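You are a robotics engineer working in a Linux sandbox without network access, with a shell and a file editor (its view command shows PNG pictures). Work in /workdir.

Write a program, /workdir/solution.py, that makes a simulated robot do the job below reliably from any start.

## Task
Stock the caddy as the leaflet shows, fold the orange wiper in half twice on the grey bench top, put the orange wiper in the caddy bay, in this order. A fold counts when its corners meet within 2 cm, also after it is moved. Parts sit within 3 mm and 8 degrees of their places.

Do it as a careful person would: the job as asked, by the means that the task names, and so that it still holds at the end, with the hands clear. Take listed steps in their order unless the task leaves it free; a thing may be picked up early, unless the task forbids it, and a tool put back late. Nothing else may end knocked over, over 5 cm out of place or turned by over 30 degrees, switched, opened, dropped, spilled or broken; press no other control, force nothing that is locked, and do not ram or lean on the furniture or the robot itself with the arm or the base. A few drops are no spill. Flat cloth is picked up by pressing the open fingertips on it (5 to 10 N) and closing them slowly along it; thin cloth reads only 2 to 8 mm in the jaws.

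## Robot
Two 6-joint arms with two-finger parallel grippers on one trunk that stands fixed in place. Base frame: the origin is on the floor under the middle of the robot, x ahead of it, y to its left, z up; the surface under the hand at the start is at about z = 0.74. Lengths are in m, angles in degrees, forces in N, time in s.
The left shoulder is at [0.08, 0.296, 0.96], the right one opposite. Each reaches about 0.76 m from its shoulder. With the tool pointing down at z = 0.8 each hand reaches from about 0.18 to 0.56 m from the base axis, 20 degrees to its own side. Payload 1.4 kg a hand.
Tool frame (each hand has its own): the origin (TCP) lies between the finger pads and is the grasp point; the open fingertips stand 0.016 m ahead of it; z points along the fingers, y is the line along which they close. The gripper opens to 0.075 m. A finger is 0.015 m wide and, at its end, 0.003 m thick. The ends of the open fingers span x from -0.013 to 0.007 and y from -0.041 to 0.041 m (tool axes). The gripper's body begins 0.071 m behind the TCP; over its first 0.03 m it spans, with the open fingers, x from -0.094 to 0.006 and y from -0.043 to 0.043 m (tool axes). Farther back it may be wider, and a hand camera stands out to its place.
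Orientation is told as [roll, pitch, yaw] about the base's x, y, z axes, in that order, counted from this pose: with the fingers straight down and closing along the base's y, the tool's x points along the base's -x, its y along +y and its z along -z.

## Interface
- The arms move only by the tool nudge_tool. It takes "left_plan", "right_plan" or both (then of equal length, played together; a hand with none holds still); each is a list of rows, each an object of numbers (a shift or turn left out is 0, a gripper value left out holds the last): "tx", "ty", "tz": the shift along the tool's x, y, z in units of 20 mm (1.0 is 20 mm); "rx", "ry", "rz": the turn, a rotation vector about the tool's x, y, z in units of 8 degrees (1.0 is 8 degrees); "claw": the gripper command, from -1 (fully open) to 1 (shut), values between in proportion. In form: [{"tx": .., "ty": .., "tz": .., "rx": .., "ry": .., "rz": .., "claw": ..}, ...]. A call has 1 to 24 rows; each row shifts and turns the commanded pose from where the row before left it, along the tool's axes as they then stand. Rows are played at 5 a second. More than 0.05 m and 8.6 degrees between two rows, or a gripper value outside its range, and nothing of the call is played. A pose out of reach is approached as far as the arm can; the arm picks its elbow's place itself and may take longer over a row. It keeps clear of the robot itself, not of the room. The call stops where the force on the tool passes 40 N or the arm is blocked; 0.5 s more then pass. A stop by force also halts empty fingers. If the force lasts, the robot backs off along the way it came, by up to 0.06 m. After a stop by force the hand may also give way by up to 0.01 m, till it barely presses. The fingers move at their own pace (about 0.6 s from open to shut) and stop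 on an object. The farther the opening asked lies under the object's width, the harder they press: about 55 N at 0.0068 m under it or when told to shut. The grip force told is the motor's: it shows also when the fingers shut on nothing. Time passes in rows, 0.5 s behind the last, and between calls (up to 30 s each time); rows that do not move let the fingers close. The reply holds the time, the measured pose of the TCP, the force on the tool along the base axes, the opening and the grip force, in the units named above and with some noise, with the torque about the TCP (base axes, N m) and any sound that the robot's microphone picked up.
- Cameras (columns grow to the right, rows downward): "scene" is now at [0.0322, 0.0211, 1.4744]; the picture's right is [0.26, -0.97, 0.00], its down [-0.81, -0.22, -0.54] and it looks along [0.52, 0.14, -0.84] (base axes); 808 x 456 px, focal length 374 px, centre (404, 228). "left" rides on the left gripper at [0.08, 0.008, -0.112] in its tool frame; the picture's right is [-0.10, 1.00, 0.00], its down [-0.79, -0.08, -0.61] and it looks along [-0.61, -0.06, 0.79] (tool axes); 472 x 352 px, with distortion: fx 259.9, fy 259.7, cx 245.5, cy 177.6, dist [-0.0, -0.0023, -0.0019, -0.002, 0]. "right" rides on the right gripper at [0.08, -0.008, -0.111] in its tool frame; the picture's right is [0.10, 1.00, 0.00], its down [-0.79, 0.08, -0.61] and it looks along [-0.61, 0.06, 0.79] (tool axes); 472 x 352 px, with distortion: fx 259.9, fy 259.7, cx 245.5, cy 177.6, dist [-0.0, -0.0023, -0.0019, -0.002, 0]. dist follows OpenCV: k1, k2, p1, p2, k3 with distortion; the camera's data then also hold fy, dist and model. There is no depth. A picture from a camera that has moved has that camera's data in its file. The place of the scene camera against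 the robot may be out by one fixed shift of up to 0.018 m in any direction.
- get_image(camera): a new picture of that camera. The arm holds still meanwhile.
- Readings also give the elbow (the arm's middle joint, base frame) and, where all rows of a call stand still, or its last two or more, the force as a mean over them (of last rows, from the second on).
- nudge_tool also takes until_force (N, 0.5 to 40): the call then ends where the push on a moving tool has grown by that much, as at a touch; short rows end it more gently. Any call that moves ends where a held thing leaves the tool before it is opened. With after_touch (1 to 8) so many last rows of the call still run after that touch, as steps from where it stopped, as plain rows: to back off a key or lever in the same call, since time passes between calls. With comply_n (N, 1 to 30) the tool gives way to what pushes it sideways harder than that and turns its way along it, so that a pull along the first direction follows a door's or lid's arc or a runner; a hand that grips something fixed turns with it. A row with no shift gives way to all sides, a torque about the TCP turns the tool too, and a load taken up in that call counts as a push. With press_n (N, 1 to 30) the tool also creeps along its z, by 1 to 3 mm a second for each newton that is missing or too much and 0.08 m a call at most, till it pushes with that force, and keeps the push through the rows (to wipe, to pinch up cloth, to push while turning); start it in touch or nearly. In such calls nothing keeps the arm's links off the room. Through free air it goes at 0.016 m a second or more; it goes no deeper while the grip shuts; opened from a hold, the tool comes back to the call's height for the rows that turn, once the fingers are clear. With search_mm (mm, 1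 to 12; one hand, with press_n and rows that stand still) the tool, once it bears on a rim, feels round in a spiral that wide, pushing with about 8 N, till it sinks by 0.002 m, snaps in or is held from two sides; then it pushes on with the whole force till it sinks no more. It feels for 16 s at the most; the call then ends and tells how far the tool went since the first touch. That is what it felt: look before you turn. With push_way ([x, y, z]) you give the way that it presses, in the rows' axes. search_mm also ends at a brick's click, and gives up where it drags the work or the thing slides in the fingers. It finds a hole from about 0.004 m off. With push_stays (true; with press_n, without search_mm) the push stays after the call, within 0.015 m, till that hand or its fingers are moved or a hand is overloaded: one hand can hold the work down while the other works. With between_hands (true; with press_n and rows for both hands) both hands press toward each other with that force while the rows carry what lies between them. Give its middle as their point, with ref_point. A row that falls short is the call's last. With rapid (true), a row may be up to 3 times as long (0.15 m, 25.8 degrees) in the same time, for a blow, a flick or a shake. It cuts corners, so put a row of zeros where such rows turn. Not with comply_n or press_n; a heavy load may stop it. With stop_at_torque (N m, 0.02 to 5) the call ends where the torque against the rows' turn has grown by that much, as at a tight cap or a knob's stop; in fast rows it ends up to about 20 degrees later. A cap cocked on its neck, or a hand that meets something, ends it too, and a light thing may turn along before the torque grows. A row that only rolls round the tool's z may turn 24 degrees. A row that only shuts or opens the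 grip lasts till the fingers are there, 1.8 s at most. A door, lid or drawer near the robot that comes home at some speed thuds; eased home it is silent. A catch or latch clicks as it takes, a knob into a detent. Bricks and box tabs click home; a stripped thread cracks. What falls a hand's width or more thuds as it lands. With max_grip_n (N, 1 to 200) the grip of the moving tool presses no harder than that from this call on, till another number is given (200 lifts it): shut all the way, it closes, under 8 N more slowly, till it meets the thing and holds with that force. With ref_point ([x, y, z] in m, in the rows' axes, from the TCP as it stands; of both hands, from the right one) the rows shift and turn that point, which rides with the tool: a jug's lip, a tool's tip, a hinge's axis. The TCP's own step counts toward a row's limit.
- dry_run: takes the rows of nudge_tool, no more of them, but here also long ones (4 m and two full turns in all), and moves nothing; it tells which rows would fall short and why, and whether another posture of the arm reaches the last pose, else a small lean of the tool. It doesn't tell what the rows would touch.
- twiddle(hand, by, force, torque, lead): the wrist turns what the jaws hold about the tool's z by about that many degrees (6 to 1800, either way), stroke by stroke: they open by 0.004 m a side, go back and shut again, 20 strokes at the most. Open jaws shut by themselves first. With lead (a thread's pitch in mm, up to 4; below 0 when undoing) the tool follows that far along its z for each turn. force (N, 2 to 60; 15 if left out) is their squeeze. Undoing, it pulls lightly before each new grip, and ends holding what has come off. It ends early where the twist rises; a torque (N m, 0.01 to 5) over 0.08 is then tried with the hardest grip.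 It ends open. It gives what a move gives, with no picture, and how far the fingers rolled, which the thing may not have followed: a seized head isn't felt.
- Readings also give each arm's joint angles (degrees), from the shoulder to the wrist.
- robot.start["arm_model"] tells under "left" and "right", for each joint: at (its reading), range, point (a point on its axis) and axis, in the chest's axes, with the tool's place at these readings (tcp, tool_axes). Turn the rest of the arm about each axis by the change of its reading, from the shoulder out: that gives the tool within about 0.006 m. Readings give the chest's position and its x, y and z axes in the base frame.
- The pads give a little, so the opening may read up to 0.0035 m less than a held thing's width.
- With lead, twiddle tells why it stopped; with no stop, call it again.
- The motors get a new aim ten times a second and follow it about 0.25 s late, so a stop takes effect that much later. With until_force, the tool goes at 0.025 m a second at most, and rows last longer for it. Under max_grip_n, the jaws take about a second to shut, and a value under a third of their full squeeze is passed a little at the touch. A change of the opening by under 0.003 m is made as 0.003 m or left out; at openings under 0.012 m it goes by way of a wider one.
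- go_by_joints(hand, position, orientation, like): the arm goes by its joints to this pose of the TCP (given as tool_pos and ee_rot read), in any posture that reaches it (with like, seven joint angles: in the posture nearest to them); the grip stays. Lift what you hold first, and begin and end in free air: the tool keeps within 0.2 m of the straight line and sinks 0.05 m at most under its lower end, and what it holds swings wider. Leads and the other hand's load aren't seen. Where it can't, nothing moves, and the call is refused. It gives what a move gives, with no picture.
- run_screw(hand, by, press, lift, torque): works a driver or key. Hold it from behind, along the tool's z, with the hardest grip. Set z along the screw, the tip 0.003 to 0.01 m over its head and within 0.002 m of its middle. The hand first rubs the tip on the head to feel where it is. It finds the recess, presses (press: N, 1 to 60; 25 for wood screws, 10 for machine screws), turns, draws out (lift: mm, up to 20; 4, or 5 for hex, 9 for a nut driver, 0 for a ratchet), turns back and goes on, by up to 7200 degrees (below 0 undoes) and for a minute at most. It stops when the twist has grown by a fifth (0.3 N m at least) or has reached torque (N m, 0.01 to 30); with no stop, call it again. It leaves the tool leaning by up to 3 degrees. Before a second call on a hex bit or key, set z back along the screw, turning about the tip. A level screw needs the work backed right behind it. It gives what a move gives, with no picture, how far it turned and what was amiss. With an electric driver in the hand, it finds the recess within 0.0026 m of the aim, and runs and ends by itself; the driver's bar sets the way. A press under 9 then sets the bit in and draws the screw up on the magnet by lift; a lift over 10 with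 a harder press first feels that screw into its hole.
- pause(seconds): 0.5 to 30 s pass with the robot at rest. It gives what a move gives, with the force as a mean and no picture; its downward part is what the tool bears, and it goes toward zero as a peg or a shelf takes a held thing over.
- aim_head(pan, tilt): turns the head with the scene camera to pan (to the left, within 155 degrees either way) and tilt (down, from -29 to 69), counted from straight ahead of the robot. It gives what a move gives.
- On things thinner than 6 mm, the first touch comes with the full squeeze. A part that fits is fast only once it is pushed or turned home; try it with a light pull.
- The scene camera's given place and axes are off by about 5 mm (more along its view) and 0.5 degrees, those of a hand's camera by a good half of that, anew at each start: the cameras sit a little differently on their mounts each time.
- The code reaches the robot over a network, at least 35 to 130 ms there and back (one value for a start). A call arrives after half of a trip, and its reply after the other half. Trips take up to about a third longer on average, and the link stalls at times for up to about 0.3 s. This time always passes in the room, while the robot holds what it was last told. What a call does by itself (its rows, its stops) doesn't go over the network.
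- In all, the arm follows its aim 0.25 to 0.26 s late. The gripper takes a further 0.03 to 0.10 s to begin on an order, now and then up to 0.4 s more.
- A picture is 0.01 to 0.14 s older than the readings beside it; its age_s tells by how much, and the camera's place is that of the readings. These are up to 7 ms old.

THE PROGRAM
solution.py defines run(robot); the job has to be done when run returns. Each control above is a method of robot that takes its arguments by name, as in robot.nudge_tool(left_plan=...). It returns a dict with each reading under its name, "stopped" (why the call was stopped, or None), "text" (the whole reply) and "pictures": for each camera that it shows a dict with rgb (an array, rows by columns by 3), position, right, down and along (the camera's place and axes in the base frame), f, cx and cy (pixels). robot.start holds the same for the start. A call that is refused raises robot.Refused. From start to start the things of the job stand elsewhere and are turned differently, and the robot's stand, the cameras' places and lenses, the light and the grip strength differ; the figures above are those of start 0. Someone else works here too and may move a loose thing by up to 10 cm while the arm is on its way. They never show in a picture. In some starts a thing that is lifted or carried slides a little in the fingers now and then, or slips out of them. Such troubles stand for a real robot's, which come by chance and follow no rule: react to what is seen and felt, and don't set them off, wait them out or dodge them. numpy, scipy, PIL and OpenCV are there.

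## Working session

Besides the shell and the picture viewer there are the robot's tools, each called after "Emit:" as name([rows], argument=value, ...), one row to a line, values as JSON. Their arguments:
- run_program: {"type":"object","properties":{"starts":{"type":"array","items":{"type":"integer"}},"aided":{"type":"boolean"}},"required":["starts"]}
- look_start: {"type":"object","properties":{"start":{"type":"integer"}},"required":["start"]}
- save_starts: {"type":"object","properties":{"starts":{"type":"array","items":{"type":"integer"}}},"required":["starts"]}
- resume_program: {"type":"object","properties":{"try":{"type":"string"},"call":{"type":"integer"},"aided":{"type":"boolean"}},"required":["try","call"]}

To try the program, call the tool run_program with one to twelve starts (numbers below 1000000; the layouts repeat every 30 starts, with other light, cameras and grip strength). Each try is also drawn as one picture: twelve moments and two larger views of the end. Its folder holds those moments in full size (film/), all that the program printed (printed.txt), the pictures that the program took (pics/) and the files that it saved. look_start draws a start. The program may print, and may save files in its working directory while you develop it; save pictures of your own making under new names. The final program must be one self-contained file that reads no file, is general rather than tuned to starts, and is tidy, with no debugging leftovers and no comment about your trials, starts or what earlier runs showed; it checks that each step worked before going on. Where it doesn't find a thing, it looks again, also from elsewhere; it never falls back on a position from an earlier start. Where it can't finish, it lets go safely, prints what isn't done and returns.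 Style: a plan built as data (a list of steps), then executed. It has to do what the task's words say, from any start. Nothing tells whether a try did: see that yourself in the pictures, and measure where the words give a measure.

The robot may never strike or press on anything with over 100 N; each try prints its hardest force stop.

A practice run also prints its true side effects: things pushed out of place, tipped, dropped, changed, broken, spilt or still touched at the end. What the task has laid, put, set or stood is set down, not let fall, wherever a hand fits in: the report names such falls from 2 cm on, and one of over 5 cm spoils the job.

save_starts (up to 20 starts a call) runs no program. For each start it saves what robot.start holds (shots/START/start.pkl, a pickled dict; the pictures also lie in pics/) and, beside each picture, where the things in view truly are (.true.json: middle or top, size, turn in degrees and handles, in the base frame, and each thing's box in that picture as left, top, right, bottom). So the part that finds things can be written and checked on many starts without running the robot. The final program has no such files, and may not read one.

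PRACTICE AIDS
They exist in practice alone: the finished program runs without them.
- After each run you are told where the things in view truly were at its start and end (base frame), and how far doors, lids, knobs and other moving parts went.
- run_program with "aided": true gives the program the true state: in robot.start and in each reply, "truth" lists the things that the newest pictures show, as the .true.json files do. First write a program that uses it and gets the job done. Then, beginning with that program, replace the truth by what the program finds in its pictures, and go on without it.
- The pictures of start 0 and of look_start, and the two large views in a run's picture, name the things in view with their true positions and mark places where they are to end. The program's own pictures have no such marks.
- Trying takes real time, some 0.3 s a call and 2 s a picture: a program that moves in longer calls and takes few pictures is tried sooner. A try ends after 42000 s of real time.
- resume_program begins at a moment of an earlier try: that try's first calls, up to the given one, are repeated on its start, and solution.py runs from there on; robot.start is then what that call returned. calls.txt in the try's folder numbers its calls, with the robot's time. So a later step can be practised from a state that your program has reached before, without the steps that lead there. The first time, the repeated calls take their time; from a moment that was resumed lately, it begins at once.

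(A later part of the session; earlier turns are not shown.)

```bash
cd /workdir/dev; python3 - <<'E'
import re,glob,numpy as np
for f in sorted(glob.glob('../runs/01[1-9]*/moves.txt')):
    last={}
    for l in open(f):
        m=re.match(r'c(\d+) \S+ (\w+) at \[(.*?)\] lag \[(.*?)\]',l)
        if not m or 'out of reach' in l: last={}; continue
        lag=np.array(m.group(4).split(),float); h=m.group(2)
        if h in last and np.linalg.norm(last[h])>17: print(f[8:19],m.group(1),h,last[h],round(np.linalg.norm(last[h]),1),'->',lag,m.group(3))
        last[h]=lag
E
```

```text
011_start0/ 10 right [ -3.3  -0.5 -24.2] 24.4 -> [-3.8 -2.8  2. ]  0.4414 -0.2269  0.7565
011_start0/ 13 right [ 6.1  0.5 23.7] 24.5 -> [ 0.9 -4.9 -0.4]  0.4027 -0.3987  1.1831
011_start0/ 26 right [ -5.6   4.6 -26.4] 27.4 -> [-2.1  2.8  1.8]  0.37   -0.3175  0.7567
011_start0/ 31 right [ 1.3 -1.3 20.6] 20.7 -> [-8.2 14.1 -2.3]  0.3364 -0.0195  0.7706
011_start0/ 38 right [-13.4   9.4  -7.8] 18.1 -> [-12.7  11.3  -5.7]  0.3805 -0.2724  0.7685
011_start0/ 39 right [-12.7  11.3  -5.7] 17.9 -> [-11.2  11.5  -4.3]  0.38   -0.2707  0.7686
011_start0/ 42 right [-13.2  12.1 -23.8] 29.8 -> [-4.4  2.7  2. ]  0.3865 -0.2738  0.7563
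011_start0/ 45 right [ 4.7 -0.8 20.6] 21.1 -> [ 1.2 -1.4 -2.5]  0.4024 -0.4023  1.1849
011_start0/ 58 right [ -4.   -4.9 -28.4] 29.1 -> [ 2.2 -4.5  1.5]  0.4252 -0.3023  0.7567
011_start0/ 61 right [ 1.6 -2.  21.9] 22.0 -> [ 2.3 -6.1 -2.5]  0.4012 -0.3975  1.1852
011_start0/ 74 right [ -6.2   9.2 -25.1] 27.4 -> [-0.3 -8.   0.2]  0.4425 -0.2598  0.7565
011_start0/ 77 right [ 0.9  1.8 24.9] 25.0 -> [ 0.5 -2.9 -1. ]  0.4031 -0.4007  1.1837
011_start0/ 89 right [ -4.3   6.7 -26.7] 27.9 -> [-2.6 -5.8  0.3]  0.4254 -0.3086  0.7566
011_start0/ 92 right [ 2.7  0.  23.1] 23.3 -> [ 1.1 -4.7 -2.6]  0.4025 -0.3989  1.1853
011_start10 10 right [ -5.2  -0.5 -28.5] 29.0 -> [-10.   -4.4   2.4]  0.5516 -0.3098  0.7585
011_start10 13 right [ 1.5  0.8 22.4] 22.5 -> [-6.2 -6.1  3.2]  0.4736 -0.5     1.1771
011_start10 26 right [  4.9   1.6 -19.9] 20.6 -> [0.5 0.2 1.1]  0.5662 -0.3514  0.7575
011_start10 29 right [ 0.8 -0.6 25. ] 25.0 -> [-5.6 -2.4 10.6]  0.4731 -0.504   1.1697
011_start10 42 right [ -5.1   1.4 -27.5] 28.0 -> [ 1.9 -0.4  0.8]  0.5606 -0.3659  0.758 
011_start10 45 right [ 2.9 -0.7 23.4] 23.6 -> [-0.8  3.1 15.5]  0.4682 -0.5096  1.1652
011_start10 58 right [ -6.    3.2 -18.4] 19.6 -> [ 4.4 -3.2  1.1]  0.5259 -0.3824  0.7582
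011_start10 61 right [ 4.7 -3.1 23.9] 24.6 -> [1.5 7.3 7.6]  0.2782 -0.2977  1.1328
011_start10 69 right [-10.6   7.1 -21. ] 24.6 -> [ 2.5 -0.6  2.2]  0.5227 -0.3907  0.759 
011_start10 72 right [ 0.5 -0.1 22.7] 22.7 -> [-1.2  0.9 10.6]  0.4685 -0.5073  1.1701
011_start10 85 right [ -6.8  -0.  -19.6] 20.7 -> [-8.8  4.1  2.1]  0.5212 -0.3679  0.7556
011_start25 11 right [ -2.   -0.7 -21.7] 21.8 -> [-7.3 -3.9  2.7]  0.3204 -0.2538  0.7564
011_start25 19 right [ 6.4  5.5 15. ] 17.2 -> [ -4.  -13.    8.9]  0.2842 -0.2783  1.1314
011_start25 33 right [-4.7 15.4 11.4] 19.7 -> [-5.6  9.2 11.6]  0.2749 -0.1298  0.7562
011_start25 35 right [-0.   7.6 21.8] 23.1 -> [ 2.1  1.  -0.9]  0.2779 -0.2908  1.1408
011_start25 43 right [ -8.1  -4.5 -22. ] 23.9 -> [ 1.2 -2.1  1.7]  0.3679 -0.4684  0.7545
011_start25 46 right [ 0.  -1.4 20.1] 20.1 -> [ 4.1 -6.8  1.9]  0.3436 -0.5085  1.1808
011_start25 59 right [ -3.6   5.4 -24.2] 25.1 -> [ 5.1 -3.1  1.9]  0.4031 -0.4092  0.7555
011_start25 62 right [ 3.1 -2.1 23.3] 23.6 -> [-147.8  105.3  323.5]  0.4185 -0.3997  0.8251
011_start25 64 right [-147.8  105.3  323.5] 370.9 -> [ 0.2 -1.3 -2.9]  0.402  -0.409   0.8108
011_start25 70 right [ -4.4  -0.1 -20.5] 21.0 -> [ 3.8 -6.8  2.4]  0.4016 -0.405   0.7554
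011_start25 73 right [ 1.5  0.6 22.3] 22.4 -> [ 5.7 -3.5  1.9]  0.3419 -0.5117  1.1807
011_start25 86 right [ -3.2   8.2 -22.8] 24.4 -> [ 4.5 -2.4  1.2]  0.3669 -0.3672  0.7554
011_start25 89 right [ 0.4  0.4 17.1] 17.1 -> [ 3.3  1.7 19. ]  0.344  -0.5167  1.1635
011_start25 91 right [ 3.3  1.7 19. ] 19.4 -> [-5.2  7.1  9.4]  0.2746 -0.1277  0.7583
011_start3/ 42 right [ -4.6   0.7 -22.4] 22.9 -> [-14.9  -0.9   3. ]  0.6022 -0.142   0.7557
011_start3/ 48 right [ 15.8   7.5 -10. ] 20.1 -> [24.2  8.6 -8.5]  0.3589 -0.079   0.7769
011_start3/ 49 right [24.2  8.6 -8.5] 27.1 -> [ 0.2 -0.1 -0.2]  0.3587 -0.0789  0.7771
011_start3/ 97 right [-1.5 -6.  16.5] 17.6 -> [-2.9  3.4  6.1]  0.2955 -0.3905  0.8017
012_start0/ 10 right [ -0.8  -0.9 -23.4] 23.4 -> [-0.6  0.1  2. ]  0.439  -0.2323  0.756 
012_start0/ 13 right [ 3.3  1.7 24.5] 24.8 -> [ 0.4 -2.8  1.6]  0.4077 -0.046   1.2655
012_start0/ 25 left [ 8.2 13.  16.8] 22.8 -> [1.5 4.8 0.1]  0.4342 -0.0026  1.0468
012_start0/ 25 right [ -1.4 -21.2 -14.1] 25.5 -> [ 0.  -4.2  0.4]  0.4466 -0.3285  1.0787
012_start0/ 30 right [  1.9 -20.2  -0. ] 20.3 -> [ 1.5 26.3 -2.7]  0.2559 -0.3547  0.7789
012_start0/ 32 right [ 1.5 26.3 -2.7] 26.5 -> [13.9 16.7 -2.7]  0.2425 -0.3716  0.7823
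012_start0/ 33 right [13.9 16.7 -2.7] 21.9 -> [2.5 0.5 4.5]  0.2401 -0.3722  0.8377
012_start0/ 41 right [  0.8   5.6 -18.7] 19.5 -> [-7.3  0.8  2.4]  0.4385 -0.2155  0.7561
012_start10 9 right [ -5.9   0.6 -29.4] 30.0 -> [-8.6 -4.9  1.7]  0.5502 -0.309   0.7591
012_start10 12 right [-0.2  0.8 22. ] 22.0 -> [-11.2  -5.3   5.2]  0.4189 -0.1457  1.2622
012_start10 24 left [ 8.7 17.3 13.3] 23.5 -> [0.9 5.3 8. ]  0.4331 -0.1099  1.0405
012_start10 24 right [ -1.1 -31.3  -4. ] 31.6 -> [ 2.  -2.7  1.1]  0.4452 -0.3857  1.0676
012_start10 30 right [-3.9 29.   5.3] 29.7 -> [ 5.3 19.7 -4. ]  0.3205 -0.4214  0.7748
012_start10 31 right [ 5.3 19.7 -4. ] 20.8 -> [ 2.3 -0.5  3. ]  0.3182 -0.4209  0.8317
012_start10 39 right [ -3.4   3.1 -24.5] 24.9 -> [ 2.5 -2.1  0.7]  0.4361 -0.4156  0.7564
012_start10 42 left [ -9.5  11.1 -12.8] 19.4 -> [ -2.2 -16.1 -12.5]  0.4446 -0.0765  1.0745
012_start10 42 right [ 3.6 -1.2 24.2] 24.5 -> [ 1.1 -1.3 -0.3]  0.4447 -0.4353  1.0658
012_start10 43 left [ -2.2 -16.1 -12.5] 20.5 -> [-0.8 -0.4  3.2]  0.4455 -0.0701  1.0712
012_start10 51 right [  3.  -13.8 -10. ] 17.3 -> [-6.8 -0.6 -0.1]  0.3293 -0.507   0.7764
012_start25 9 right [ -2.2  -1.1 -20.9] 21.0 -> [-6.8 -4.8  2. ]  0.3173 -0.2532  0.7565
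012_start3/ 10 right [ -0.4   1.2 -22.6] 22.6 -> [-10.1  -0.7   1.9]  0.5913 -0.143   0.757 
012_start3/ 13 right [-3.2 -0.1 24.7] 24.9 -> [-17.8   3.    8.9]  0.4246 -0.1165  1.2589
012_start3/ 18 right [-17.8   3.    8.9] 20.1 -> [ 1.6 -2.4 -4.4]  0.3676 -0.0881  1.2384
012_start3/ 30 left [ 9.5 16.5 23.4] 30.2 -> [1.7 3.  1.9]  0.4314 -0.0679  1.0373
012_start3/ 30 right [  0.4 -34.9 -10.3] 36.4 -> [-0.1 -4.9  0.4]  0.4464 -0.33    1.0747
012_start3/ 35 right [ -1.8 -25.1  -9.3] 26.8 -> [ 2.  32.5  4.9]  0.3101 -0.3571  0.7711
012_start3/ 37 right [ 2.  32.5  4.9] 32.9 -> [13.4 25.7 -3.2]  0.2962 -0.3822  0.7748
012_start3/ 38 right [13.4 25.7 -3.2] 29.2 -> [ 6.  -0.7  2.9]  0.2903 -0.3813  0.8321
012_start3/ 46 right [  1.5   2.4 -21.2] 21.4 -> [0.4 1.8 1.5]  0.4296 -0.3342  0.7545
012_start3/ 49 left [-11.2  17.9  -5.8] 21.9 -> [ -1.  -10.   -3.5]  0.4441 -0.0447  1.0657
012_start3/ 49 right [ 2.9 -0.9 21.2] 21.4 -> [ 2.6  0.3 -0.1]  0.443  -0.3463  1.0655
012_start3/ 60 right [  1.2 -22.5 -11. ] 25.1 -> [ 1.4 13.4  4.7]  0.3114 -0.4534  0.7713
012_start3/ 63 right [ 3.9 19.6  3.6] 20.3 -> [ 0.4 -0.6  2.6]  0.3084 -0.459   0.8298
012_start3/ 72 right [ -1.1   7.3 -20.8] 22.1 -> [-0.8  0.6  1.9]  0.4372 -0.2654  0.7545
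012_start3/ 75 right [ 3.2  0.4 23.8] 24.0 -> [ 3.9 -0.   3. ]  0.4416 -0.3014  1.0625
012_start3/ 86 right [  4.5 -22.4 -12.1] 25.9 -> [-2.2 16.   6.2]  0.3148 -0.3915  0.7697
012_start3/ 88 right [-2.2 16.   6.2] 17.3 -> [ 2.  24.7  5.1]  0.3104 -0.4     0.7709
012_start3/ 89 right [ 2.  24.7  5.1] 25.3 -> [ 1.3 -0.   2.1]  0.3091 -0.3999  0.8288
012_start3/ 98 right [ -3.3   6.2 -24. ] 25.0 -> [2.1 0.6 1.7]  0.4725 -0.2894  0.7543
013_start0/ 9 right [ -1.6   0.3 -31.6] 31.6 -> [-1.  -1.9  5. ]  0.4365 -0.2116  0.7586
013_start0/ 12 right [ 3.1  0.8 21.8] 22.0 -> [-0.5  2.3  9.6] 0.3696 0.0182 1.1903
013_start0/ 25 left [  5.7   7.4 -30. ] 31.4 -> [-0.7  4.   1.9]  0.3791 -0.0961  0.7615
013_start0/ 28 left [-1.5  4.  21.1] 21.5 -> [-0.8  2.7  0.8]  0.4441 -0.0003  1.0628
013_start0/ 49 right [  0.5  -6.  -28.1] 28.7 -> [ 0.8  0.2 -0.7]  0.3874 -0.1682  0.7594
013_start0/ 77 right [ -7.   -0.2 -26.1] 27.0 -> [-1.  -2.1  2.8] 0.4814 0.0406 0.7603
013_start0/ 93 left [  0.7   2.3 -19.3] 19.4 -> [-10.8   2.2 -16.7] 0.2627 0.016  0.8141
013_start0/ 102 right [-11.4   1.4 -13.5] 17.7 -> [-16.4   1.6 -18.8] 0.5    0.0489 0.7771
013_start0/ 104 right [-16.4   1.6 -18.8] 25.0 -> [ -0.6   1.5 -30.6] 0.5006 0.0473 0.7777
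013_start0/ 105 right [ -0.6   1.5 -30.6] 30.6 -> [ 0.   2.8 16.8] 0.5007 0.0445 0.7608
013_start0/ 106 right [ 0.   2.8 16.8] 17.0 -> [-4.9  4.7 22.4] 0.5003 0.0444 0.762 
013_start10 9 right [ -2.8   0.6 -36.4] 36.5 -> [-6.3  1.1  8.5]  0.5514 -0.3074  0.7591
013_start25 9 right [ -1.2   0.6 -21.7] 21.7 -> [0.1 1.  2.2]  0.3178 -0.2671  0.7577
013_start25 24 left [  1.9   6.6 -33.7] 34.4 -> [-2.5  5.2  1.9]  0.336  -0.1654  0.7614
013_start25 27 left [ 1.2 -1.4 20.9] 21.0 -> [-1.6  2.6 13.1]  0.4439 -0.1124  1.0476
013_start25 36 left [ 0.3 15.9  7.4] 17.5 -> [3.8 2.1 3.9]  0.556  -0.0993  1.0247
013_start25 52 right [ 5.   2.7 24.9] 25.5 -> [-0.2  0.7  3.2]  0.4452 -0.306   1.062 
013_start25 67 right [ -8.6  -3.3 -14.3] 17.0 -> [ -8.2  -2.4 -11.3]  0.4131 -0.0933  0.7675
013_start25 71 right [ -8.6  -3.2 -29.1] 30.5 -> [-1.9 -0.3  2.1]  0.4163 -0.091   0.7556
013_start25 74 left [ -5.6  11.3 -12.1] 17.5 -> [-0.3  7.4 -7.4]  0.4422 -0.1168  1.0685
013_start25 74 right [-1.5  0.1 24.5] 24.5 -> [-1.   0.5  6.3]  0.4454 -0.2742  1.059 
013_start25 85 left [ 1.8 19.9 -6.6] 21.0 -> [ 3.1 -9.3 -8.4]  0.5569 -0.0875  1.0375
013_start25 97 right [ -0.5  -0.2 -21.7] 21.7 -> [-1.5  0.6  2.2]  0.4343 -0.2703  0.7545
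013_start3/ 9 right [ -4.8   1.3 -28.2] 28.6 -> [-7.4 -2.6  5. ]  0.5884 -0.1584  0.757 
013_start3/ 12 right [-4.2 -0.  24.2] 24.6 -> [-11.9   1.2   8.7]  0.4341 -0.0451  1.1916
013_start3/ 25 left [  5.2   9.4 -39. ] 40.5 -> [-2.9  9.8  3.1]  0.3559 -0.2121  0.7666
013_start3/ 28 left [-2.1  9.1 17.1] 19.5 -> [ 2.   5.2 39.2]  0.4406 -0.067   1.0227
013_start3/ 29 left [ 2.   5.2 39.2] 39.6 -> [-0.1 -1.  -2.2]  0.4408 -0.059   1.0249
013_start3/ 48 right [  8.1  -5.3 -26.6] 28.3 -> [ 0.4 -1.5  1.8]  0.4017 -0.2203  0.7551
013_start3/ 51 right [ 4.1  0.5 23.6] 24.0 -> [ 4.9 -1.7 -1.1]  0.4398 -0.2332  1.0662
013_start3/ 58 left [  2.6   1.6 -18.6] 18.8 -> [-11.2  11.  -18.7]  0.318  -0.0586  0.8162
013_start3/ 66 right [ -7.1   0.8 -16.1] 17.6 -> [ -8.1   2.3 -13.8]  0.4834 -0.1725  0.768 
013_start3/ 70 right [ -9.1   1.8 -31. ] 32.4 -> [-0.1 -0.4  2.3]  0.4841 -0.1702  0.7549
013_start3/ 73 left [-11.2  11.  -18.7] 24.4 -> [ 1.5  0.2 12.1]  0.4411 -0.0619  1.05  
013_start3/ 73 right [-0.6  0.4 26.1] 26.1 -> [-3.  -1.4  9. ]  0.4475 -0.2462  1.0562
013_start3/ 95 right [ -1.7  -0.3 -20. ] 20.1 -> [ 1.2 -7.8  1.3]  0.284  -0.3263  0.7559
014_start25 14 left [ -0.9  -5.6 -18.4] 19.3 -> [-3.4 17.   1.8]  0.3934 -0.1513  0.7609
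014_start25 17 right [ -2.4   0.9 -25. ] 25.1 -> [-1.1 -8.6  2.3]  0.4174 -0.3565  0.7542
014_start25 19 left [-3.4 17.   1.8] 17.4 -> [ 5.   3.1 26.8]  0.532  -0.1576  1.0287
014_start25 21 left [ 5.   3.1 26.8] 27.4 -> [-5.6 -1.4 -0.8]  0.226  -0.1584  0.8433
014_start25 21 right [ 1.  -2.1 17.7] 17.9 -> [-0.8 -6.8 17.5]  0.2209 -0.3438  0.8252
016_start25 3 right [-12.   -2.5 -14.2] 18.8 -> [-12.8  -2.8 -14.2]  0.4269 -0.3619  0.7818
016_start25 4 right [-12.8  -2.8 -14.2] 19.3 -> [-12.   -3.3 -12.2]  0.4127 -0.3636  0.7664
016_start25 5 right [-12.   -3.3 -12.2] 17.4 -> [ -9.9  -3.7 -10.9]  0.412  -0.3634  0.7667
016_start25 9 left [ -3.6   3.5 -30.7] 31.1 -> [-2.8 13.9  1.7]  0.393  -0.1497  0.761 
016_start25 12 right [-13.2  -3.9 -30.7] 33.6 -> [-2.5 -9.8  2.3]  0.4179 -0.3542  0.754 
018_start25 3 right [-11.8  -1.4 -14.2] 18.5 -> [-12.7  -2.  -14.4]  0.4267 -0.3627  0.782 
018_start25 4 right [-12.7  -2.  -14.4] 19.3 -> [-12.8  -3.2 -12.5]  0.4137 -0.3629  0.7665
018_start25 6 right [-12.8  -3.2 -12.5] 18.2 -> [-15.1  -3.6 -32.7]  0.4159 -0.3627  0.7567
018_start25 8 left [ -2.2   2.  -30.3] 30.4 -> [-2.  13.2  1.6]  0.3906 -0.1478  0.7608
018_start25 11 right [-15.1  -3.6 -32.7] 36.2 -> [-1.2 -7.8  2.6]  0.4173 -0.3553  0.754 
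018_start25 15 left [ 2.9  4.1 19.6] 20.2 -> [-2.3 -1.1  5.6]  0.2512 -0.1481  0.8489
018_start25 15 right [ 0.5 -0.3 26.2] 26.2 -> [-3.2 -3.5 -1.6]  0.2533 -0.3466  0.8614
018_start25 27 left [ -7.2   1.6 -26.6] 27.6 -> [-7.  -7.2  8.4]  0.4595 -0.2333  0.7607
018_start25 30 right [ -9.7  -6.3 -25.6] 28.1 -> [-0.2  6.5  1.4]  0.4698 -0.3492  0.7571
019_start25 3 right [-12.3  -1.2 -14.5] 19.1 -> [-12.3  -2.  -14. ]  0.4263 -0.3627  0.7816
019_start25 4 right [-12.3  -2.  -14. ] 18.7 -> [-12.9  -3.2 -11.8]  0.4142 -0.363   0.7662
019_start25 5 right [-12.9  -3.2 -11.8] 17.8 -> [-12.3  -3.3 -10.2]  0.4135 -0.3638  0.7665
019_start25 9 left [ -3.2   3.2 -30. ] 30.3 -> [0. 0. 0.]  0.3927 -0.1484  0.761 
019_start25 12 right [-13.8  -3.6 -30. ] 33.2 -> [0. 0. 0.]  0.4172 -0.3561  0.7542
```

```bash
cd /workdir/dev
python3 - <<'E'
s=open('src/10_arm.py').read()
s=s.replace('''    def settle(''','''    def lift_off(self, hands, height):
        """Rise after pressing, which leaves the commands at an unknown depth, and take them anew."""
        self.play({hand: [shifted(self.arms[hand].command, height * UP)] for hand in hands}, step=0.02)
        for hand in hands:
            self.arms[hand].command = self.arms[hand].read

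    def settle(''')
open('src/10_arm.py','w').write(s)
s=open('src/60_wiper.py').read()
s=s.replace('''    return {hand: rig.arms[hand].opening for hand in choice}
''','''    rig.lift_off(choice, 0.045)
    return {hand: rig.arms[hand].opening for hand in choice}
''')
open('src/60_wiper.py','w').write(s)
s=open('src/40_room.py').read()
s=s.replace("behind > 0.03","behind > 0.04")
open('src/40_room.py','w').write(s)
E
python3 build.py c4.py 25
```

```text
(no output)
```

Emit:
resume_program(try="014_start25", call=65, aided=true)

```text
start 25: the program ran to its end; ended at 196 s after 43 calls; force stops 0; side effects: press wiper is still touched; picture: runs/020_start25/film.png
truly, at the start (base frame, m): oil bottle middle [0.507, 0.265, 0.784], turned -85.0 degrees; spirit bottle middle [0.41, 0.229, 0.778], turned -69.0 degrees; grease pot middle [0.462, 0.385, 0.764], turned 4.0 degrees; polish bottle middle [0.58, 0.252, 0.774], turned -128.0 degrees; swab tube middle [0.555, 0.142, 0.78], turned 46.0 degrees; brass brush middle [0.453, 0.217, 0.781], turned -90.0 degrees; go gauge middle [0.301, 0.254, 0.773], turned -85.0 degrees; loupe middle [0.197, 0.29, 0.761], turned 62.0 degrees; no-go gauge middle [0.254, 0.328, 0.773], turned -67.0 degrees; bristle brush middle [0.225, 0.215, 0.781], turned -93.0 degrees; orange wiper middle [0.373, -0.197, 0.763], its own corners [[0.375, -0.222, 0.741], [0.304, -0.263, 0.741], [0.411, -0.177, 0.748], [0.425, -0.092, 0.741]], 23% lying open; grey bench top top [0.498, -0.16, 0.74], turned -90.0 degrees; caddy bay top [0.298, 0.055, 0.744], turned -90.0 degrees; care caddy middle [0.348, 0.055, 0.752], turned -90.0 degrees; leaflet middle [0.707, -0.02, 0.873], turned -88.0 degrees
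truly, at the end (base frame, m): oil bottle middle [0.507, 0.265, 0.784], turned -85.0 degrees; grease pot middle [0.462, 0.385, 0.764], turned 4.0 degrees; polish bottle middle [0.58, 0.252, 0.774], turned -128.0 degrees; swab tube middle [0.555, 0.142, 0.78], turned 46.0 degrees; no-go gauge middle [0.254, 0.328, 0.773], turned -67.0 degrees; bristle brush middle [0.225, 0.215, 0.781], turned -93.0 degrees; orange wiper middle [0.385, -0.226, 0.756], its own corners [[0.403, -0.157, 0.79], [0.447, -0.072, 0.741], [0.479, -0.355, 0.741], [0.425, -0.33, 0.763]], 49% lying open; grey bench top top [0.498, -0.16, 0.74], turned -90.0 degrees; caddy bay top [0.298, 0.055, 0.744], turned -90.0 degrees; care caddy middle [0.348, 0.055, 0.752], turned -90.0 degrees; leaflet middle [0.707, -0.02, 0.873], turned -88.0 degrees
```

```bash
cd /workdir/dev; ./L.sh 020_start25 6 0.85
```

```text
[4s c1 t123.0] wiper lay [[0.237, -0.134, 0.743], [0.393, -0.105, 0.755], [0.429, -0.391, 0.741], [0.22, -0.404, 0.743]] 0.71 0.781 sides [0.271 0.159 0.288 0.209]
[5s c1 t123.0] chosen [((5.3), (-15.0), ([ 0.384 , -0.1538,  0.742 ]), [20, 30]), ((2.6), (0.0), ([ 0.414 , -0.3445,  0.742 ]), [0, 0])]
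[16s c6 t134.2] touch left [-0.0005  0.001   0.0029] [-0.8  0.3  0.3]
[19s c7 t135.8] touch right [ 0.0024  0.0011 -0.0015] [-0.4  0.9  0.9]
[29s c9 t139.4] pinched left [0.0068 0.0008 0.0019] [-1.68  2.97  7.25] 0.0019
[43s c12 t143.2] pinched right [ 0.0045 -0.0078 -0.0034] [-0.47 -1.09  7.33] 0.0022
[47s c14 t144.4] {'left': ([ 0.399, -0.109,  0.742]), 'right': ([ 0.424, -0.388,  0.742])} {'left': 0.0019, 'right': 0.0022}
[47s c14 t144.4] wiper pinched [[0.247, -0.134, 0.741], [0.382, -0.131, 0.741], [0.429, -0.353, 0.754], [0.23, -0.405, 0.743]] 0.64 0.779 sides [0.271 0.135 0.227 0.206]
[63s c16 t149.1] wiper hanging [[0.49, -0.126, 0.793], [0.557, -0.167, 1.037], [0.575, -0.356, 1.062], [0.494, -0.376, 0.794]] 0.14 1.075 sides [0.25  0.256 0.191 0.281]
[63s c16 t149.1] [(0.0019, ([-0.22,  0.08,  0.  ])), (0.0022, ([1.31, 0.17, 0.57]))]
[79s c19 t154.5] wiper laid [[0.476, -0.103, 0.741], [0.247, -0.143, 0.797], [0.268, -0.361, 0.8], [0.466, -0.361, 0.741]] 0.73 0.82 sides [0.258 0.24  0.219 0.207]
[86s c22 t161.2] wiper fold1 [[0.476, -0.103, 0.741], [0.253, -0.118, 0.743], [0.269, -0.36, 0.767], [0.466, -0.361, 0.741]] 0.8 0.779 sides [0.258 0.224 0.244 0.199]
[86s c22 t161.2] chosen [((5.8), (-15.0), ([ 0.457 , -0.1498,  0.742 ]), [30, 30]), ((2.9), (0.0), ([ 0.47  , -0.3205,  0.742 ]), [0, 0])]
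[96s c27 t171.1] touch left [ 0.0002 -0.0004  0.0046] [ 0.7 -0.8  0. ]
[100s c28 t172.9] touch right [ 0.0039  0.0011 -0.0016] [ 1.3 -0.4  0.3]
[111s c30 t176.5] pinched left [ 0.0105 -0.      0.0016] [-2.06  2.98  6.44] 0.0019
[126s c33 t180.2] pinched right [ 0.0054 -0.0073 -0.0037] [-0.36 -1.09  6.83] 0.0008
[131s c35 t181.4] {'left': ([ 0.474, -0.107,  0.742]), 'right': ([ 0.482, -0.366,  0.742])} {'left': 0.0019, 'right': 0.0008}
[131s c35 t181.4] wiper pinched [[0.473, -0.132, 0.741], [0.26, -0.114, 0.743], [0.269, -0.359, 0.765], [0.466, -0.361, 0.741]] 0.77 0.778 sides [0.229 0.214 0.247 0.199]
[147s c37 t186.1] wiper hanging [[0.568, -0.168, 1.056], [0.523, -0.099, 0.816], [0.532, -0.366, 0.768], [0.587, -0.329, 1.036]] 0.17 1.079 sides [0.163 0.254 0.271 0.276]
[147s c37 t186.1] [(0.0019, ([-0.07,  0.39, -0.26])), (0.0008, ([1.57, 0.2 , 0.49]))]
[164s c40 t191.4] wiper laid [[0.243, -0.17, 0.795], [0.449, -0.086, 0.741], [0.47, -0.37, 0.741], [0.275, -0.353, 0.785]] 0.67 0.827 sides [0.187 0.229 0.285 0.2  ]
[179s c43 t195.8] targets {'left': ([ 0.47 , -0.209,  0.742]), 'right': ([ 0.462, -0.372,  0.742])}
[180s c43 t195.8] wiper over [[0.402, -0.169, 0.79], [0.449, -0.086, 0.741], [0.47, -0.37, 0.741], [0.417, -0.343, 0.762]] 0.49 0.818 sides [0.177 0.108 0.285 0.063]
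[180s c43 t195.8] Traceback (most recent call last):
  File "solution.py", line 1532, in run
    try: _run(Rec(robot))
         ~~~~^^^^^^^^^^^^
  File "solution.py", line 1525, in run
    if step=='fold1': fold(rig,room,o,c,d-90,ly,0.47)
                      ~~~~^^^^^^^^^^^^^^^^^^^^^^^^^^^
  File "solution.py", line 1490, in fold
    sel=choose_pinches(room,{h:[final[h]] for h in SIDE}); poses={h:shifted(sel[h][1][0],final[h].inner-final[h].middle) for h in SIDE}
  File "solution.py", line 1342, in choose_pinches
    raise Trouble("the hands cannot take the wiper where it lies")
<run_path>.Trouble: the hands cannot take the wiper where it lies
```

View /workdir/view/v.png

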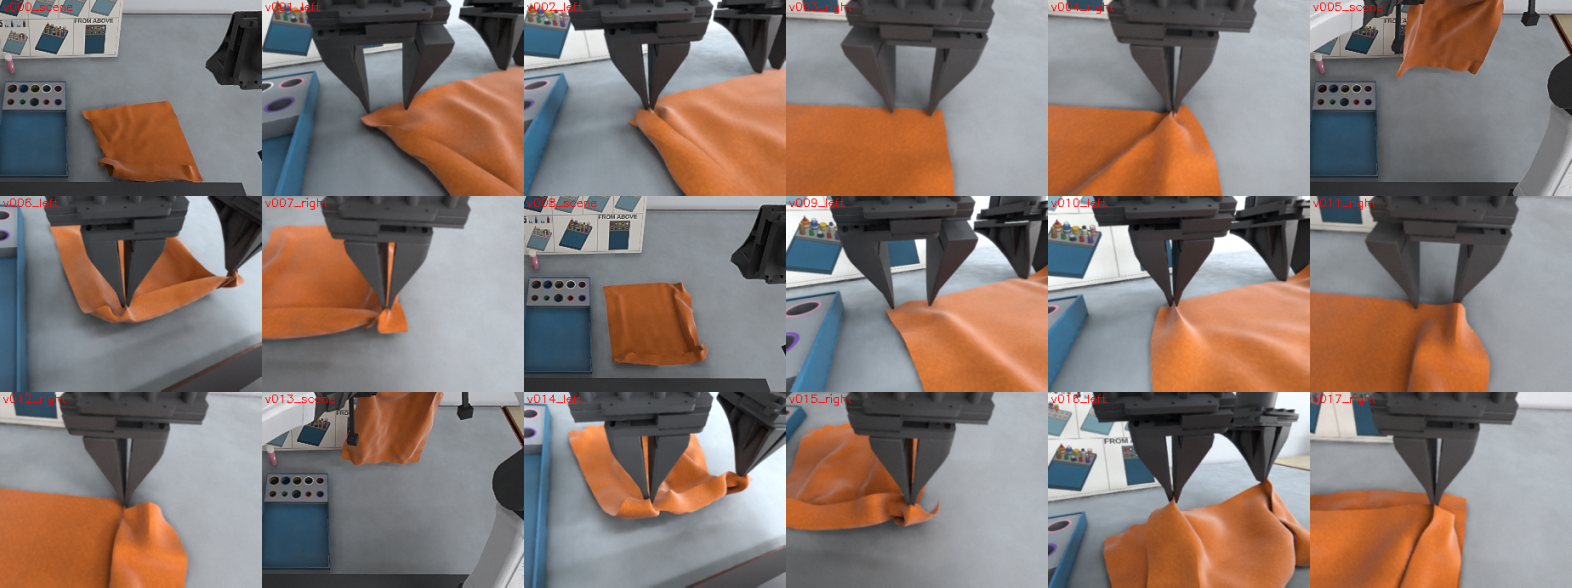

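```bash
cd /workdir/dev; cat > c5.py <<'E'
def line(a,b,n): return a+(np.asarray(b)-a)*np.linspace(0,1,n+1)[1:,None]
def stretch(rig,n=8):
    L,R=rig.arms['left'],rig.arms['right']
    for k in range(n):
        t=tips(rig); dbg('span',np.linalg.norm(t['left']-t['right']).round(4),R.force[1]-L.force[1],L.opening,R.opening)
        if R.force[1]-L.force[1]>4: break
        rig.play({h:[shifted(a.command,[0,0.007*SIDE[h],0])] for h,a in rig.arms.items()},rest=2)
    return np.linalg.norm(t['left']-t['right'])
def shake(rig,by,n=3):
    rig.play({h:[shifted(a.command,k*np.array(by)) for k in [1,-1]*n+[0]] for h,a in rig.arms.items()},step=0.14,rapid=True,rest=3)
def run(robot):
    rig,caddy=dev_setup(robot,park=False); room=dev_room(caddy); cx,cy=caddy[:2,3]; ly=cy-0.16; x_far=0.47; my=ly-0.15
    for k,op in enumerate((0.028,0.022,0.028)):
        o=Outline(rig.look('scene')); W('start'); c={'left':o.farthest(45),'right':o.farthest(-45)}
        choice=choose_pinches(room,{h:list(pinches_near(o,c[h],c[h]+level(o_in(o,c[h])),0.006,op)) for h in SIDE})
        r=take_pinches(rig,room,choice); dbg(c,r)
        if min(r.values())<0.0008: let_go(rig,room,SIDE); continue
        ends={h:ch[1][0] for h,ch in choice.items()}; span=np.linalg.norm(choice['left'][0].inner-choice['right'][0].inner)
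        t=tips(rig); m0=(t['left']+t['right'])/2; h0=heading_of(t['left']-t['right'])
        top=np.array([x_far+0.09,my,BENCH_Z+0.32]); S=np.linspace(0,1,9)[1:]
        M=m0+(top-m0)*np.c_[S**2,S**2,np.minimum(1.3*S,1)]; D=level(h0+wrapped(90-h0)*np.clip(2*S-1,0,1))*span/2
        lead_wiper(rig,room,{'left':M+D,'right':M-D},ends,step=0.03,rest=2); rig.look('scene'); W('hanging')
        span=stretch(rig); rig.look('scene'); W('taut')
        if k==0: robot.pause(seconds=3); rig.look('scene'); W('waited')
        shake(rig,[0.03,0,0] if k!=1 else [0,0,0.035]); rig.look('scene'); W('shaken')
        M=line(top,[x_far-0.22,my,BENCH_Z+0.05],8); D=level(90)*(span+0.004)/2
        lead_wiper(rig,room,{'left':M+D,'right':M-D},ends); rig.look('left'); rig.look('right'); W('laid')
        let_go(rig,room,SIDE)
    rig.look('scene'); W('end')
def o_in(o,point,within=0.035):
    offsets = WIPER_CHART.place(np.argwhere(o.mask)) - point[:2]
    return heading_of(offsets[np.linalg.norm(offsets, axis=1) < within].mean(0))
E
sed -i 's/min(8.0, 400 \* step)/min(8.0, 400 * step)/' src/10_arm.py; python3 build.py c5.py 25
```

```text
(no output)
```

Emit:
resume_program(try="014_start25", call=65, aided=true)

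```text
start 25: the program ran to its end; ended at 201 s after 48 calls; force stops 0; side effects: none; picture: runs/021_start25/film.png
truly, at the start (base frame, m): oil bottle middle [0.507, 0.265, 0.784], turned -85.0 degrees; spirit bottle middle [0.41, 0.229, 0.778], turned -69.0 degrees; grease pot middle [0.462, 0.385, 0.764], turned 4.0 degrees; polish bottle middle [0.58, 0.252, 0.774], turned -128.0 degrees; swab tube middle [0.555, 0.142, 0.78], turned 46.0 degrees; brass brush middle [0.453, 0.217, 0.781], turned -90.0 degrees; go gauge middle [0.301, 0.254, 0.773], turned -85.0 degrees; loupe middle [0.197, 0.29, 0.761], turned 62.0 degrees; no-go gauge middle [0.254, 0.328, 0.773], turned -67.0 degrees; bristle brush middle [0.225, 0.215, 0.781], turned -93.0 degrees; orange wiper middle [0.373, -0.197, 0.763], its own corners [[0.375, -0.222, 0.741], [0.304, -0.263, 0.741], [0.411, -0.177, 0.748], [0.425, -0.092, 0.741]], 23% lying open; grey bench top top [0.498, -0.16, 0.74], turned -90.0 degrees; caddy bay top [0.298, 0.055, 0.744], turned -90.0 degrees; care caddy middle [0.348, 0.055, 0.752], turned -90.0 degrees; leaflet middle [0.707, -0.02, 0.873], turned -88.0 degrees
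truly, at the end (base frame, m): oil bottle middle [0.507, 0.265, 0.784], turned -85.0 degrees; spirit bottle middle [0.41, 0.229, 0.778], turned -69.0 degrees; grease pot middle [0.462, 0.385, 0.764], turned 4.0 degrees; polish bottle middle [0.58, 0.252, 0.774], turned -128.0 degrees; swab tube middle [0.555, 0.142, 0.78], turned 46.0 degrees; brass brush middle [0.453, 0.217, 0.781], turned -90.0 degrees; go gauge middle [0.301, 0.254, 0.773], turned -85.0 degrees; loupe middle [0.197, 0.29, 0.761], turned 62.0 degrees; no-go gauge middle [0.254, 0.328, 0.773], turned -67.0 degrees; bristle brush middle [0.225, 0.215, 0.781], turned -93.0 degrees; orange wiper middle [0.302, -0.253, 0.744], its own corners [[0.245, -0.131, 0.741], [0.388, -0.093, 0.741], [0.459, -0.363, 0.741], [0.254, -0.403, 0.744]], 70% lying open; grey bench top top [0.498, -0.16, 0.74], turned -90.0 degrees; caddy bay top [0.298, 0.055, 0.744], turned -90.0 degrees
```

```bash
cd /workdir/dev; sed -i 's/im\[130:360,340:648\]/im[100:360,320:668]/' mv.py; sed -i 's/(308,230)/(348,260)/' mv.py; ./L.sh 021_start25 6 0.8 | grep -v "touch\|chosen"
```

```text
[4s c1 t123.0] wiper start [[0.237, -0.134, 0.743], [0.393, -0.105, 0.755], [0.429, -0.391, 0.741], [0.22, -0.404, 0.743]] 0.71 0.781 sides [0.271 0.159 0.288 0.209]
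[33s c9 t138.0] pinched left [0.0068 0.0041 0.0016] [-0.76  2.37  6.34] 0.0019
[44s c12 t141.3] pinched right [ 0.015  -0.0057 -0.0032] [-1.22 -1.75  8.41] 0.0
[48s c14 t142.6] {'left': ([ 0.399, -0.109,  0.742]), 'right': ([ 0.424, -0.388,  0.742])} {'left': 0.0019, 'right': 0.0}
[55s c17 t149.3] wiper start [[0.241, -0.137, 0.741], [0.384, -0.109, 0.744], [0.435, -0.388, 0.741], [0.228, -0.407, 0.743]] 0.71 0.779 sides [0.27  0.146 0.284 0.208]
[56s c17 t149.3] track left 9 2002.4
[76s c24 t163.1] pinched left [0.0058 0.0045 0.0017] [-1.34  4.3   6.45] 0.0016
[85s c27 t166.0] pinched right [ 0.0124 -0.0036 -0.0035] [-0.65 -1.58  9.19] 0.0
[89s c29 t167.2] {'left': ([ 0.393, -0.119,  0.742]), 'right': ([ 0.433, -0.383,  0.742])} {'left': 0.0016, 'right': 0.0}
[96s c32 t173.9] wiper start [[0.24, -0.138, 0.741], [0.385, -0.107, 0.741], [0.441, -0.386, 0.741], [0.235, -0.409, 0.744]] 0.7 0.779 sides [0.271 0.149 0.285 0.207]
[96s c32 t173.9] track left 9 2001.7
[122s c40 t189.2] pinched left [0.0081 0.0065 0.0016] [-0.96  3.11  7.47] 0.0024
[133s c43 t192.5] pinched right [ 0.015  -0.0059 -0.0032] [-0.81 -1.95  8.73] 0.0
[137s c45 t193.7] {'left': ([ 0.394, -0.117,  0.742]), 'right': ([ 0.436, -0.385,  0.742])} {'left': 0.0024, 'right': 0.0}
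[145s c48 t200.4] wiper end [[0.245, -0.137, 0.741], [0.389, -0.105, 0.741], [0.449, -0.377, 0.741], [0.243, -0.409, 0.744]] 0.7 0.779 sides [0.272 0.148 0.279 0.209]
```

View /workdir/view/v.png

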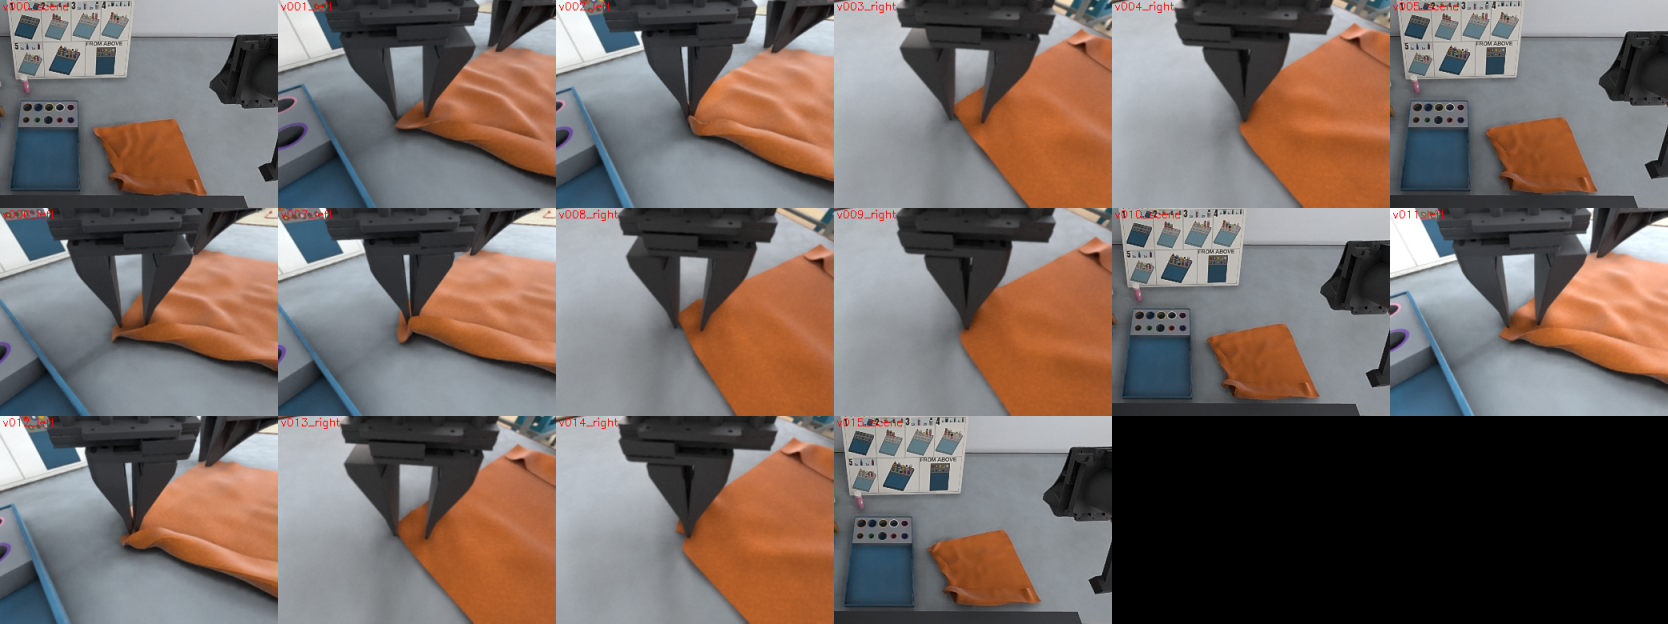

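```bash
cd /workdir/dev; python3 - <<'E'
s=open('src/60_wiper.py').read()
s=s.replace('''    costs = (leans / 25) ** 2 + crowding(''','''    twist = wrapped(pinch.heading - heading_of(pinch.middle - arm_root(hand)))
    costs = (leans / 25) ** 2 + (twist / 60) ** 2 + crowding(''')
old=s[s.index('def take_pinches'):s.index('def tips(')]
new='''def offset_seen(view, hand, outline, near):
    """By how much a hand's camera sees the cloth around a point shifted against an outline."""
    seen = wiper_cover(view)
    if seen is None:
        raise Trouble("the wiper has been moved")
    window, wider = (Chart(near - reach, near + reach, 0.001).points(WIPER_Z) for reach in (0.06, 0.075))
    pixels = view.project(wider)
    free = view.inside(pixels) & ~cover(view, view.pose, (view.tool, view.opening), grow=4)(pixels)
    expected = 2 * WIPER_CHART.read(outline.mask, window) - 1
    scores = cv2.matchTemplate(np.float32((2 * view.sample(pixels, seen) - 1) * free), np.float32(expected), cv2.TM_CCORR)
    scores /= np.maximum(cv2.matchTemplate(np.float32(free), np.ones(expected.shape, np.float32), cv2.TM_CCORR), 1)
    shifts = (np.moveaxis(np.indices(scores.shape), 0, -1) - (np.array(scores.shape) - 1) / 2) * 0.001
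    best = np.unravel_index((scores - 100 * (shifts**2).sum(-1)).argmax(), scores.shape)
    dbg('offset', hand, shifts[best], scores[best])  #dbg
    if scores[best] < 0.5:
        raise Trouble("the wiper has been moved")
    return at_height(shifts[best], 0)


def take_pinches(rig, room, outline, choice, force=8):
    """Press the fingertips on the cloth and close them along it; returns the jaws' openings."""
    poses = {hand: stages[0] for hand, (_, stages) in choice.items()}
    opening = max(pinch.opening for pinch, _ in choice.values())
    travel(rig, room, {hand: shifted(pose, 0.04 * UP) for hand, pose in poses.items()}, opening=opening)
    for hand, (pinch, _) in choice.items():
        poses[hand] = shifted(poses[hand], offset_seen(rig.look(hand), hand, outline, pinch.middle))
    touch_down(rig, poses)
    for hand, (pinch, _) in choice.items():
        rig.look(hand)  #dbg
        rig.sweep({hand: np.zeros(3)}, opening, 0, press_n=force, push_way=(-rig.arms[hand].read[2, :3]).tolist())
        dbg('pinched', hand, tip_of(rig.arms[hand].pose) - tip_of(poses[hand]), rig.arms[hand].force, rig.arms[hand].opening)  #dbg
        rig.look(hand)  #dbg
    rig.lift_off(choice, 0.045)
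    return {hand: rig.arms[hand].opening for hand in choice}


'''
s=s.replace(old,new)
open('src/60_wiper.py','w').write(s)
s=open('c5.py').read()
s=s.replace("(0.028,0.022,0.028)","(0.036,0.036,0.030)").replace("0.006,op","0.008,op").replace("take_pinches(rig,room,choice)","take_pinches(rig,room,o,choice)")
open('c5.py','w').write(s)
E
python3 build.py c5.py 25
```

```text
(no output)
```

Emit:
resume_program(try="014_start25", call=65, aided=true)

```text
start 25: the program ran to its end; ended at 200 s after 54 calls; force stops 0; side effects: none; picture: runs/022_start25/film.png
truly, at the start (base frame, m): oil bottle middle [0.507, 0.265, 0.784], turned -85.0 degrees; spirit bottle middle [0.41, 0.229, 0.778], turned -69.0 degrees; grease pot middle [0.462, 0.385, 0.764], turned 4.0 degrees; polish bottle middle [0.58, 0.252, 0.774], turned -128.0 degrees; swab tube middle [0.555, 0.142, 0.78], turned 46.0 degrees; brass brush middle [0.453, 0.217, 0.781], turned -90.0 degrees; go gauge middle [0.301, 0.254, 0.773], turned -85.0 degrees; loupe middle [0.197, 0.29, 0.761], turned 62.0 degrees; no-go gauge middle [0.254, 0.328, 0.773], turned -67.0 degrees; bristle brush middle [0.225, 0.215, 0.781], turned -93.0 degrees; orange wiper middle [0.373, -0.197, 0.763], its own corners [[0.375, -0.222, 0.741], [0.304, -0.263, 0.741], [0.411, -0.177, 0.748], [0.425, -0.092, 0.741]], 23% lying open; grey bench top top [0.498, -0.16, 0.74], turned -90.0 degrees; caddy bay top [0.298, 0.055, 0.744], turned -90.0 degrees; care caddy middle [0.348, 0.055, 0.752], turned -90.0 degrees; leaflet middle [0.707, -0.02, 0.873], turned -88.0 degrees
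truly, at the end (base frame, m): oil bottle middle [0.507, 0.265, 0.784], turned -85.0 degrees; spirit bottle middle [0.41, 0.229, 0.778], turned -69.0 degrees; grease pot middle [0.462, 0.385, 0.764], turned 4.0 degrees; polish bottle middle [0.58, 0.252, 0.774], turned -128.0 degrees; swab tube middle [0.555, 0.142, 0.78], turned 46.0 degrees; brass brush middle [0.453, 0.217, 0.781], turned -90.0 degrees; go gauge middle [0.301, 0.254, 0.773], turned -85.0 degrees; loupe middle [0.197, 0.29, 0.761], turned 62.0 degrees; no-go gauge middle [0.254, 0.328, 0.773], turned -67.0 degrees; bristle brush middle [0.225, 0.215, 0.781], turned -93.0 degrees; orange wiper middle [0.392, -0.114, 0.754], its own corners [[0.487, -0.118, 0.769], [0.215, -0.083, 0.741], [0.465, -0.155, 0.754], [0.467, -0.088, 0.757]], 29% lying open; grey bench top top [0.498, -0.16, 0.74], turned -90.0 degrees; caddy bay top [0.298, 0.055, 0.744], turned -90.0 degrees
```

```bash
cd /workdir/dev; ./L.sh 022_start25 7 0.75 | grep -v "touch\|chosen"
```

```text
[4s c1 t123.0] wiper start [[0.237, -0.134, 0.743], [0.393, -0.105, 0.755], [0.429, -0.391, 0.741], [0.22, -0.404, 0.743]] 0.71 0.781 sides [0.271 0.159 0.288 0.209]
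[5s c1 t123.0] track left 9 2002.1
[9s c3 t129.4] offset left [ 0.0015 -0.006 ] 0.97585106
[10s c4 t129.4] offset right [-0.0045 -0.0065] 0.98201054
[31s c11 t138.6] pinched left [ 0.0014 -0.0032  0.0014] [-0.78  0.97  5.5 ] 0.0024
[48s c14 t143.1] pinched right [ 0.0053 -0.0018 -0.0038] [-0.78  0.49  7.31] 0.0
[52s c16 t144.3] {'left': ([ 0.399, -0.109,  0.742]), 'right': ([ 0.424, -0.388,  0.742])} {'left': 0.0022, 'right': 0.0}
[58s c19 t150.8] wiper start [[0.246, -0.13, 0.741], [0.394, -0.102, 0.754], [0.433, -0.382, 0.741], [0.225, -0.399, 0.743]] 0.71 0.779 sides [0.27  0.151 0.283 0.209]
[59s c19 t150.8] track left 9 2006.5
[63s c21 t156.8] offset left [ 0.0015 -0.005 ] 0.97022986
[63s c22 t156.8] offset right [-0.0045 -0.0065] 0.98292273
[89s c29 t167.8] pinched left [ 0.0051 -0.0054  0.0014] [-0.89  1.43  5.95] 0.0019
[100s c32 t170.7] pinched right [ 0.0016 -0.0003 -0.0012] [-0.86  0.21  5.29] 0.0211
[104s c34 t171.9] {'left': ([ 0.397, -0.109,  0.742]), 'right': ([ 0.428, -0.381,  0.742])} {'left': 0.0019, 'right': 0.0211}
[118s c36 t176.6] wiper hanging [[0.574, -0.165, 0.81], [0.554, -0.15, 1.078], [0.588, -0.215, 0.886], [0.457, -0.166, 0.821]] 0.16 1.094 sides [0.118 0.269 0.206 0.154]
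[118s c36 t176.6] span 0.2066 -1.01 0.0019 0.0211
[121s c37 t177.9] span 0.2166 1.33 0.0019 0.0211
[124s c38 t179.1] span 0.2314 1.57 0.0019 0.0211
[128s c39 t180.2] span 0.2447 1.1500000000000001 0.0019 0.0211
[131s c40 t181.4] span 0.2588 1.4300000000000002 0.0019 0.0211
[134s c41 t182.6] span 0.274 1.38 0.0019 0.0211
[138s c42 t183.8] span 0.2875 1.42 0.0019 0.0211
[142s c43 t184.9] span 0.3021 1.0399999999999998 0.0019 0.0211
[147s c45 t186.1] wiper taut [[0.595, -0.117, 0.796], [0.561, -0.095, 1.065], [0.609, -0.163, 0.877], [0.493, -0.118, 0.799]] 0.15 1.08 sides [0.102 0.272 0.206 0.147]
[153s c47 t187.8] wiper shaken [[0.598, -0.119, 0.837], [0.559, -0.093, 1.105], [0.603, -0.165, 0.917], [0.495, -0.113, 0.839]] 0.14 1.121 sides [0.103 0.272 0.206 0.143]
[173s c51 t194.8] wiper laid [[0.488, -0.131, 0.768], [0.267, -0.092, 0.812], [0.462, -0.171, 0.754], [0.466, -0.103, 0.758]] 0.27 0.812 sides [0.037 0.229 0.218 0.068]
[181s c54 t200.4] wiper start [[0.487, -0.134, 0.769], [0.217, -0.088, 0.741], [0.464, -0.17, 0.754], [0.468, -0.103, 0.757]] 0.29 0.786 sides [0.038 0.276 0.26  0.067]
[181s c54 t200.4] Traceback (most recent call last):
  File "solution.py", line 1514, in run
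    try: _run(Rec(robot))
         ~~~~^^^^^^^^^^^^
  File "solution.py", line 1493, in run
    choice=choose_pinches(room,{h:list(pinches_near(o,c[h],c[h]+level(o_in(o,c[h])),0.008,op)) for h in SIDE})
  File "solution.py", line 1343, in choose_pinches
    raise Trouble("the hands cannot take the wiper where it lies")
<run_path>.Trouble: the hands cannot take the wiper where it lies
```

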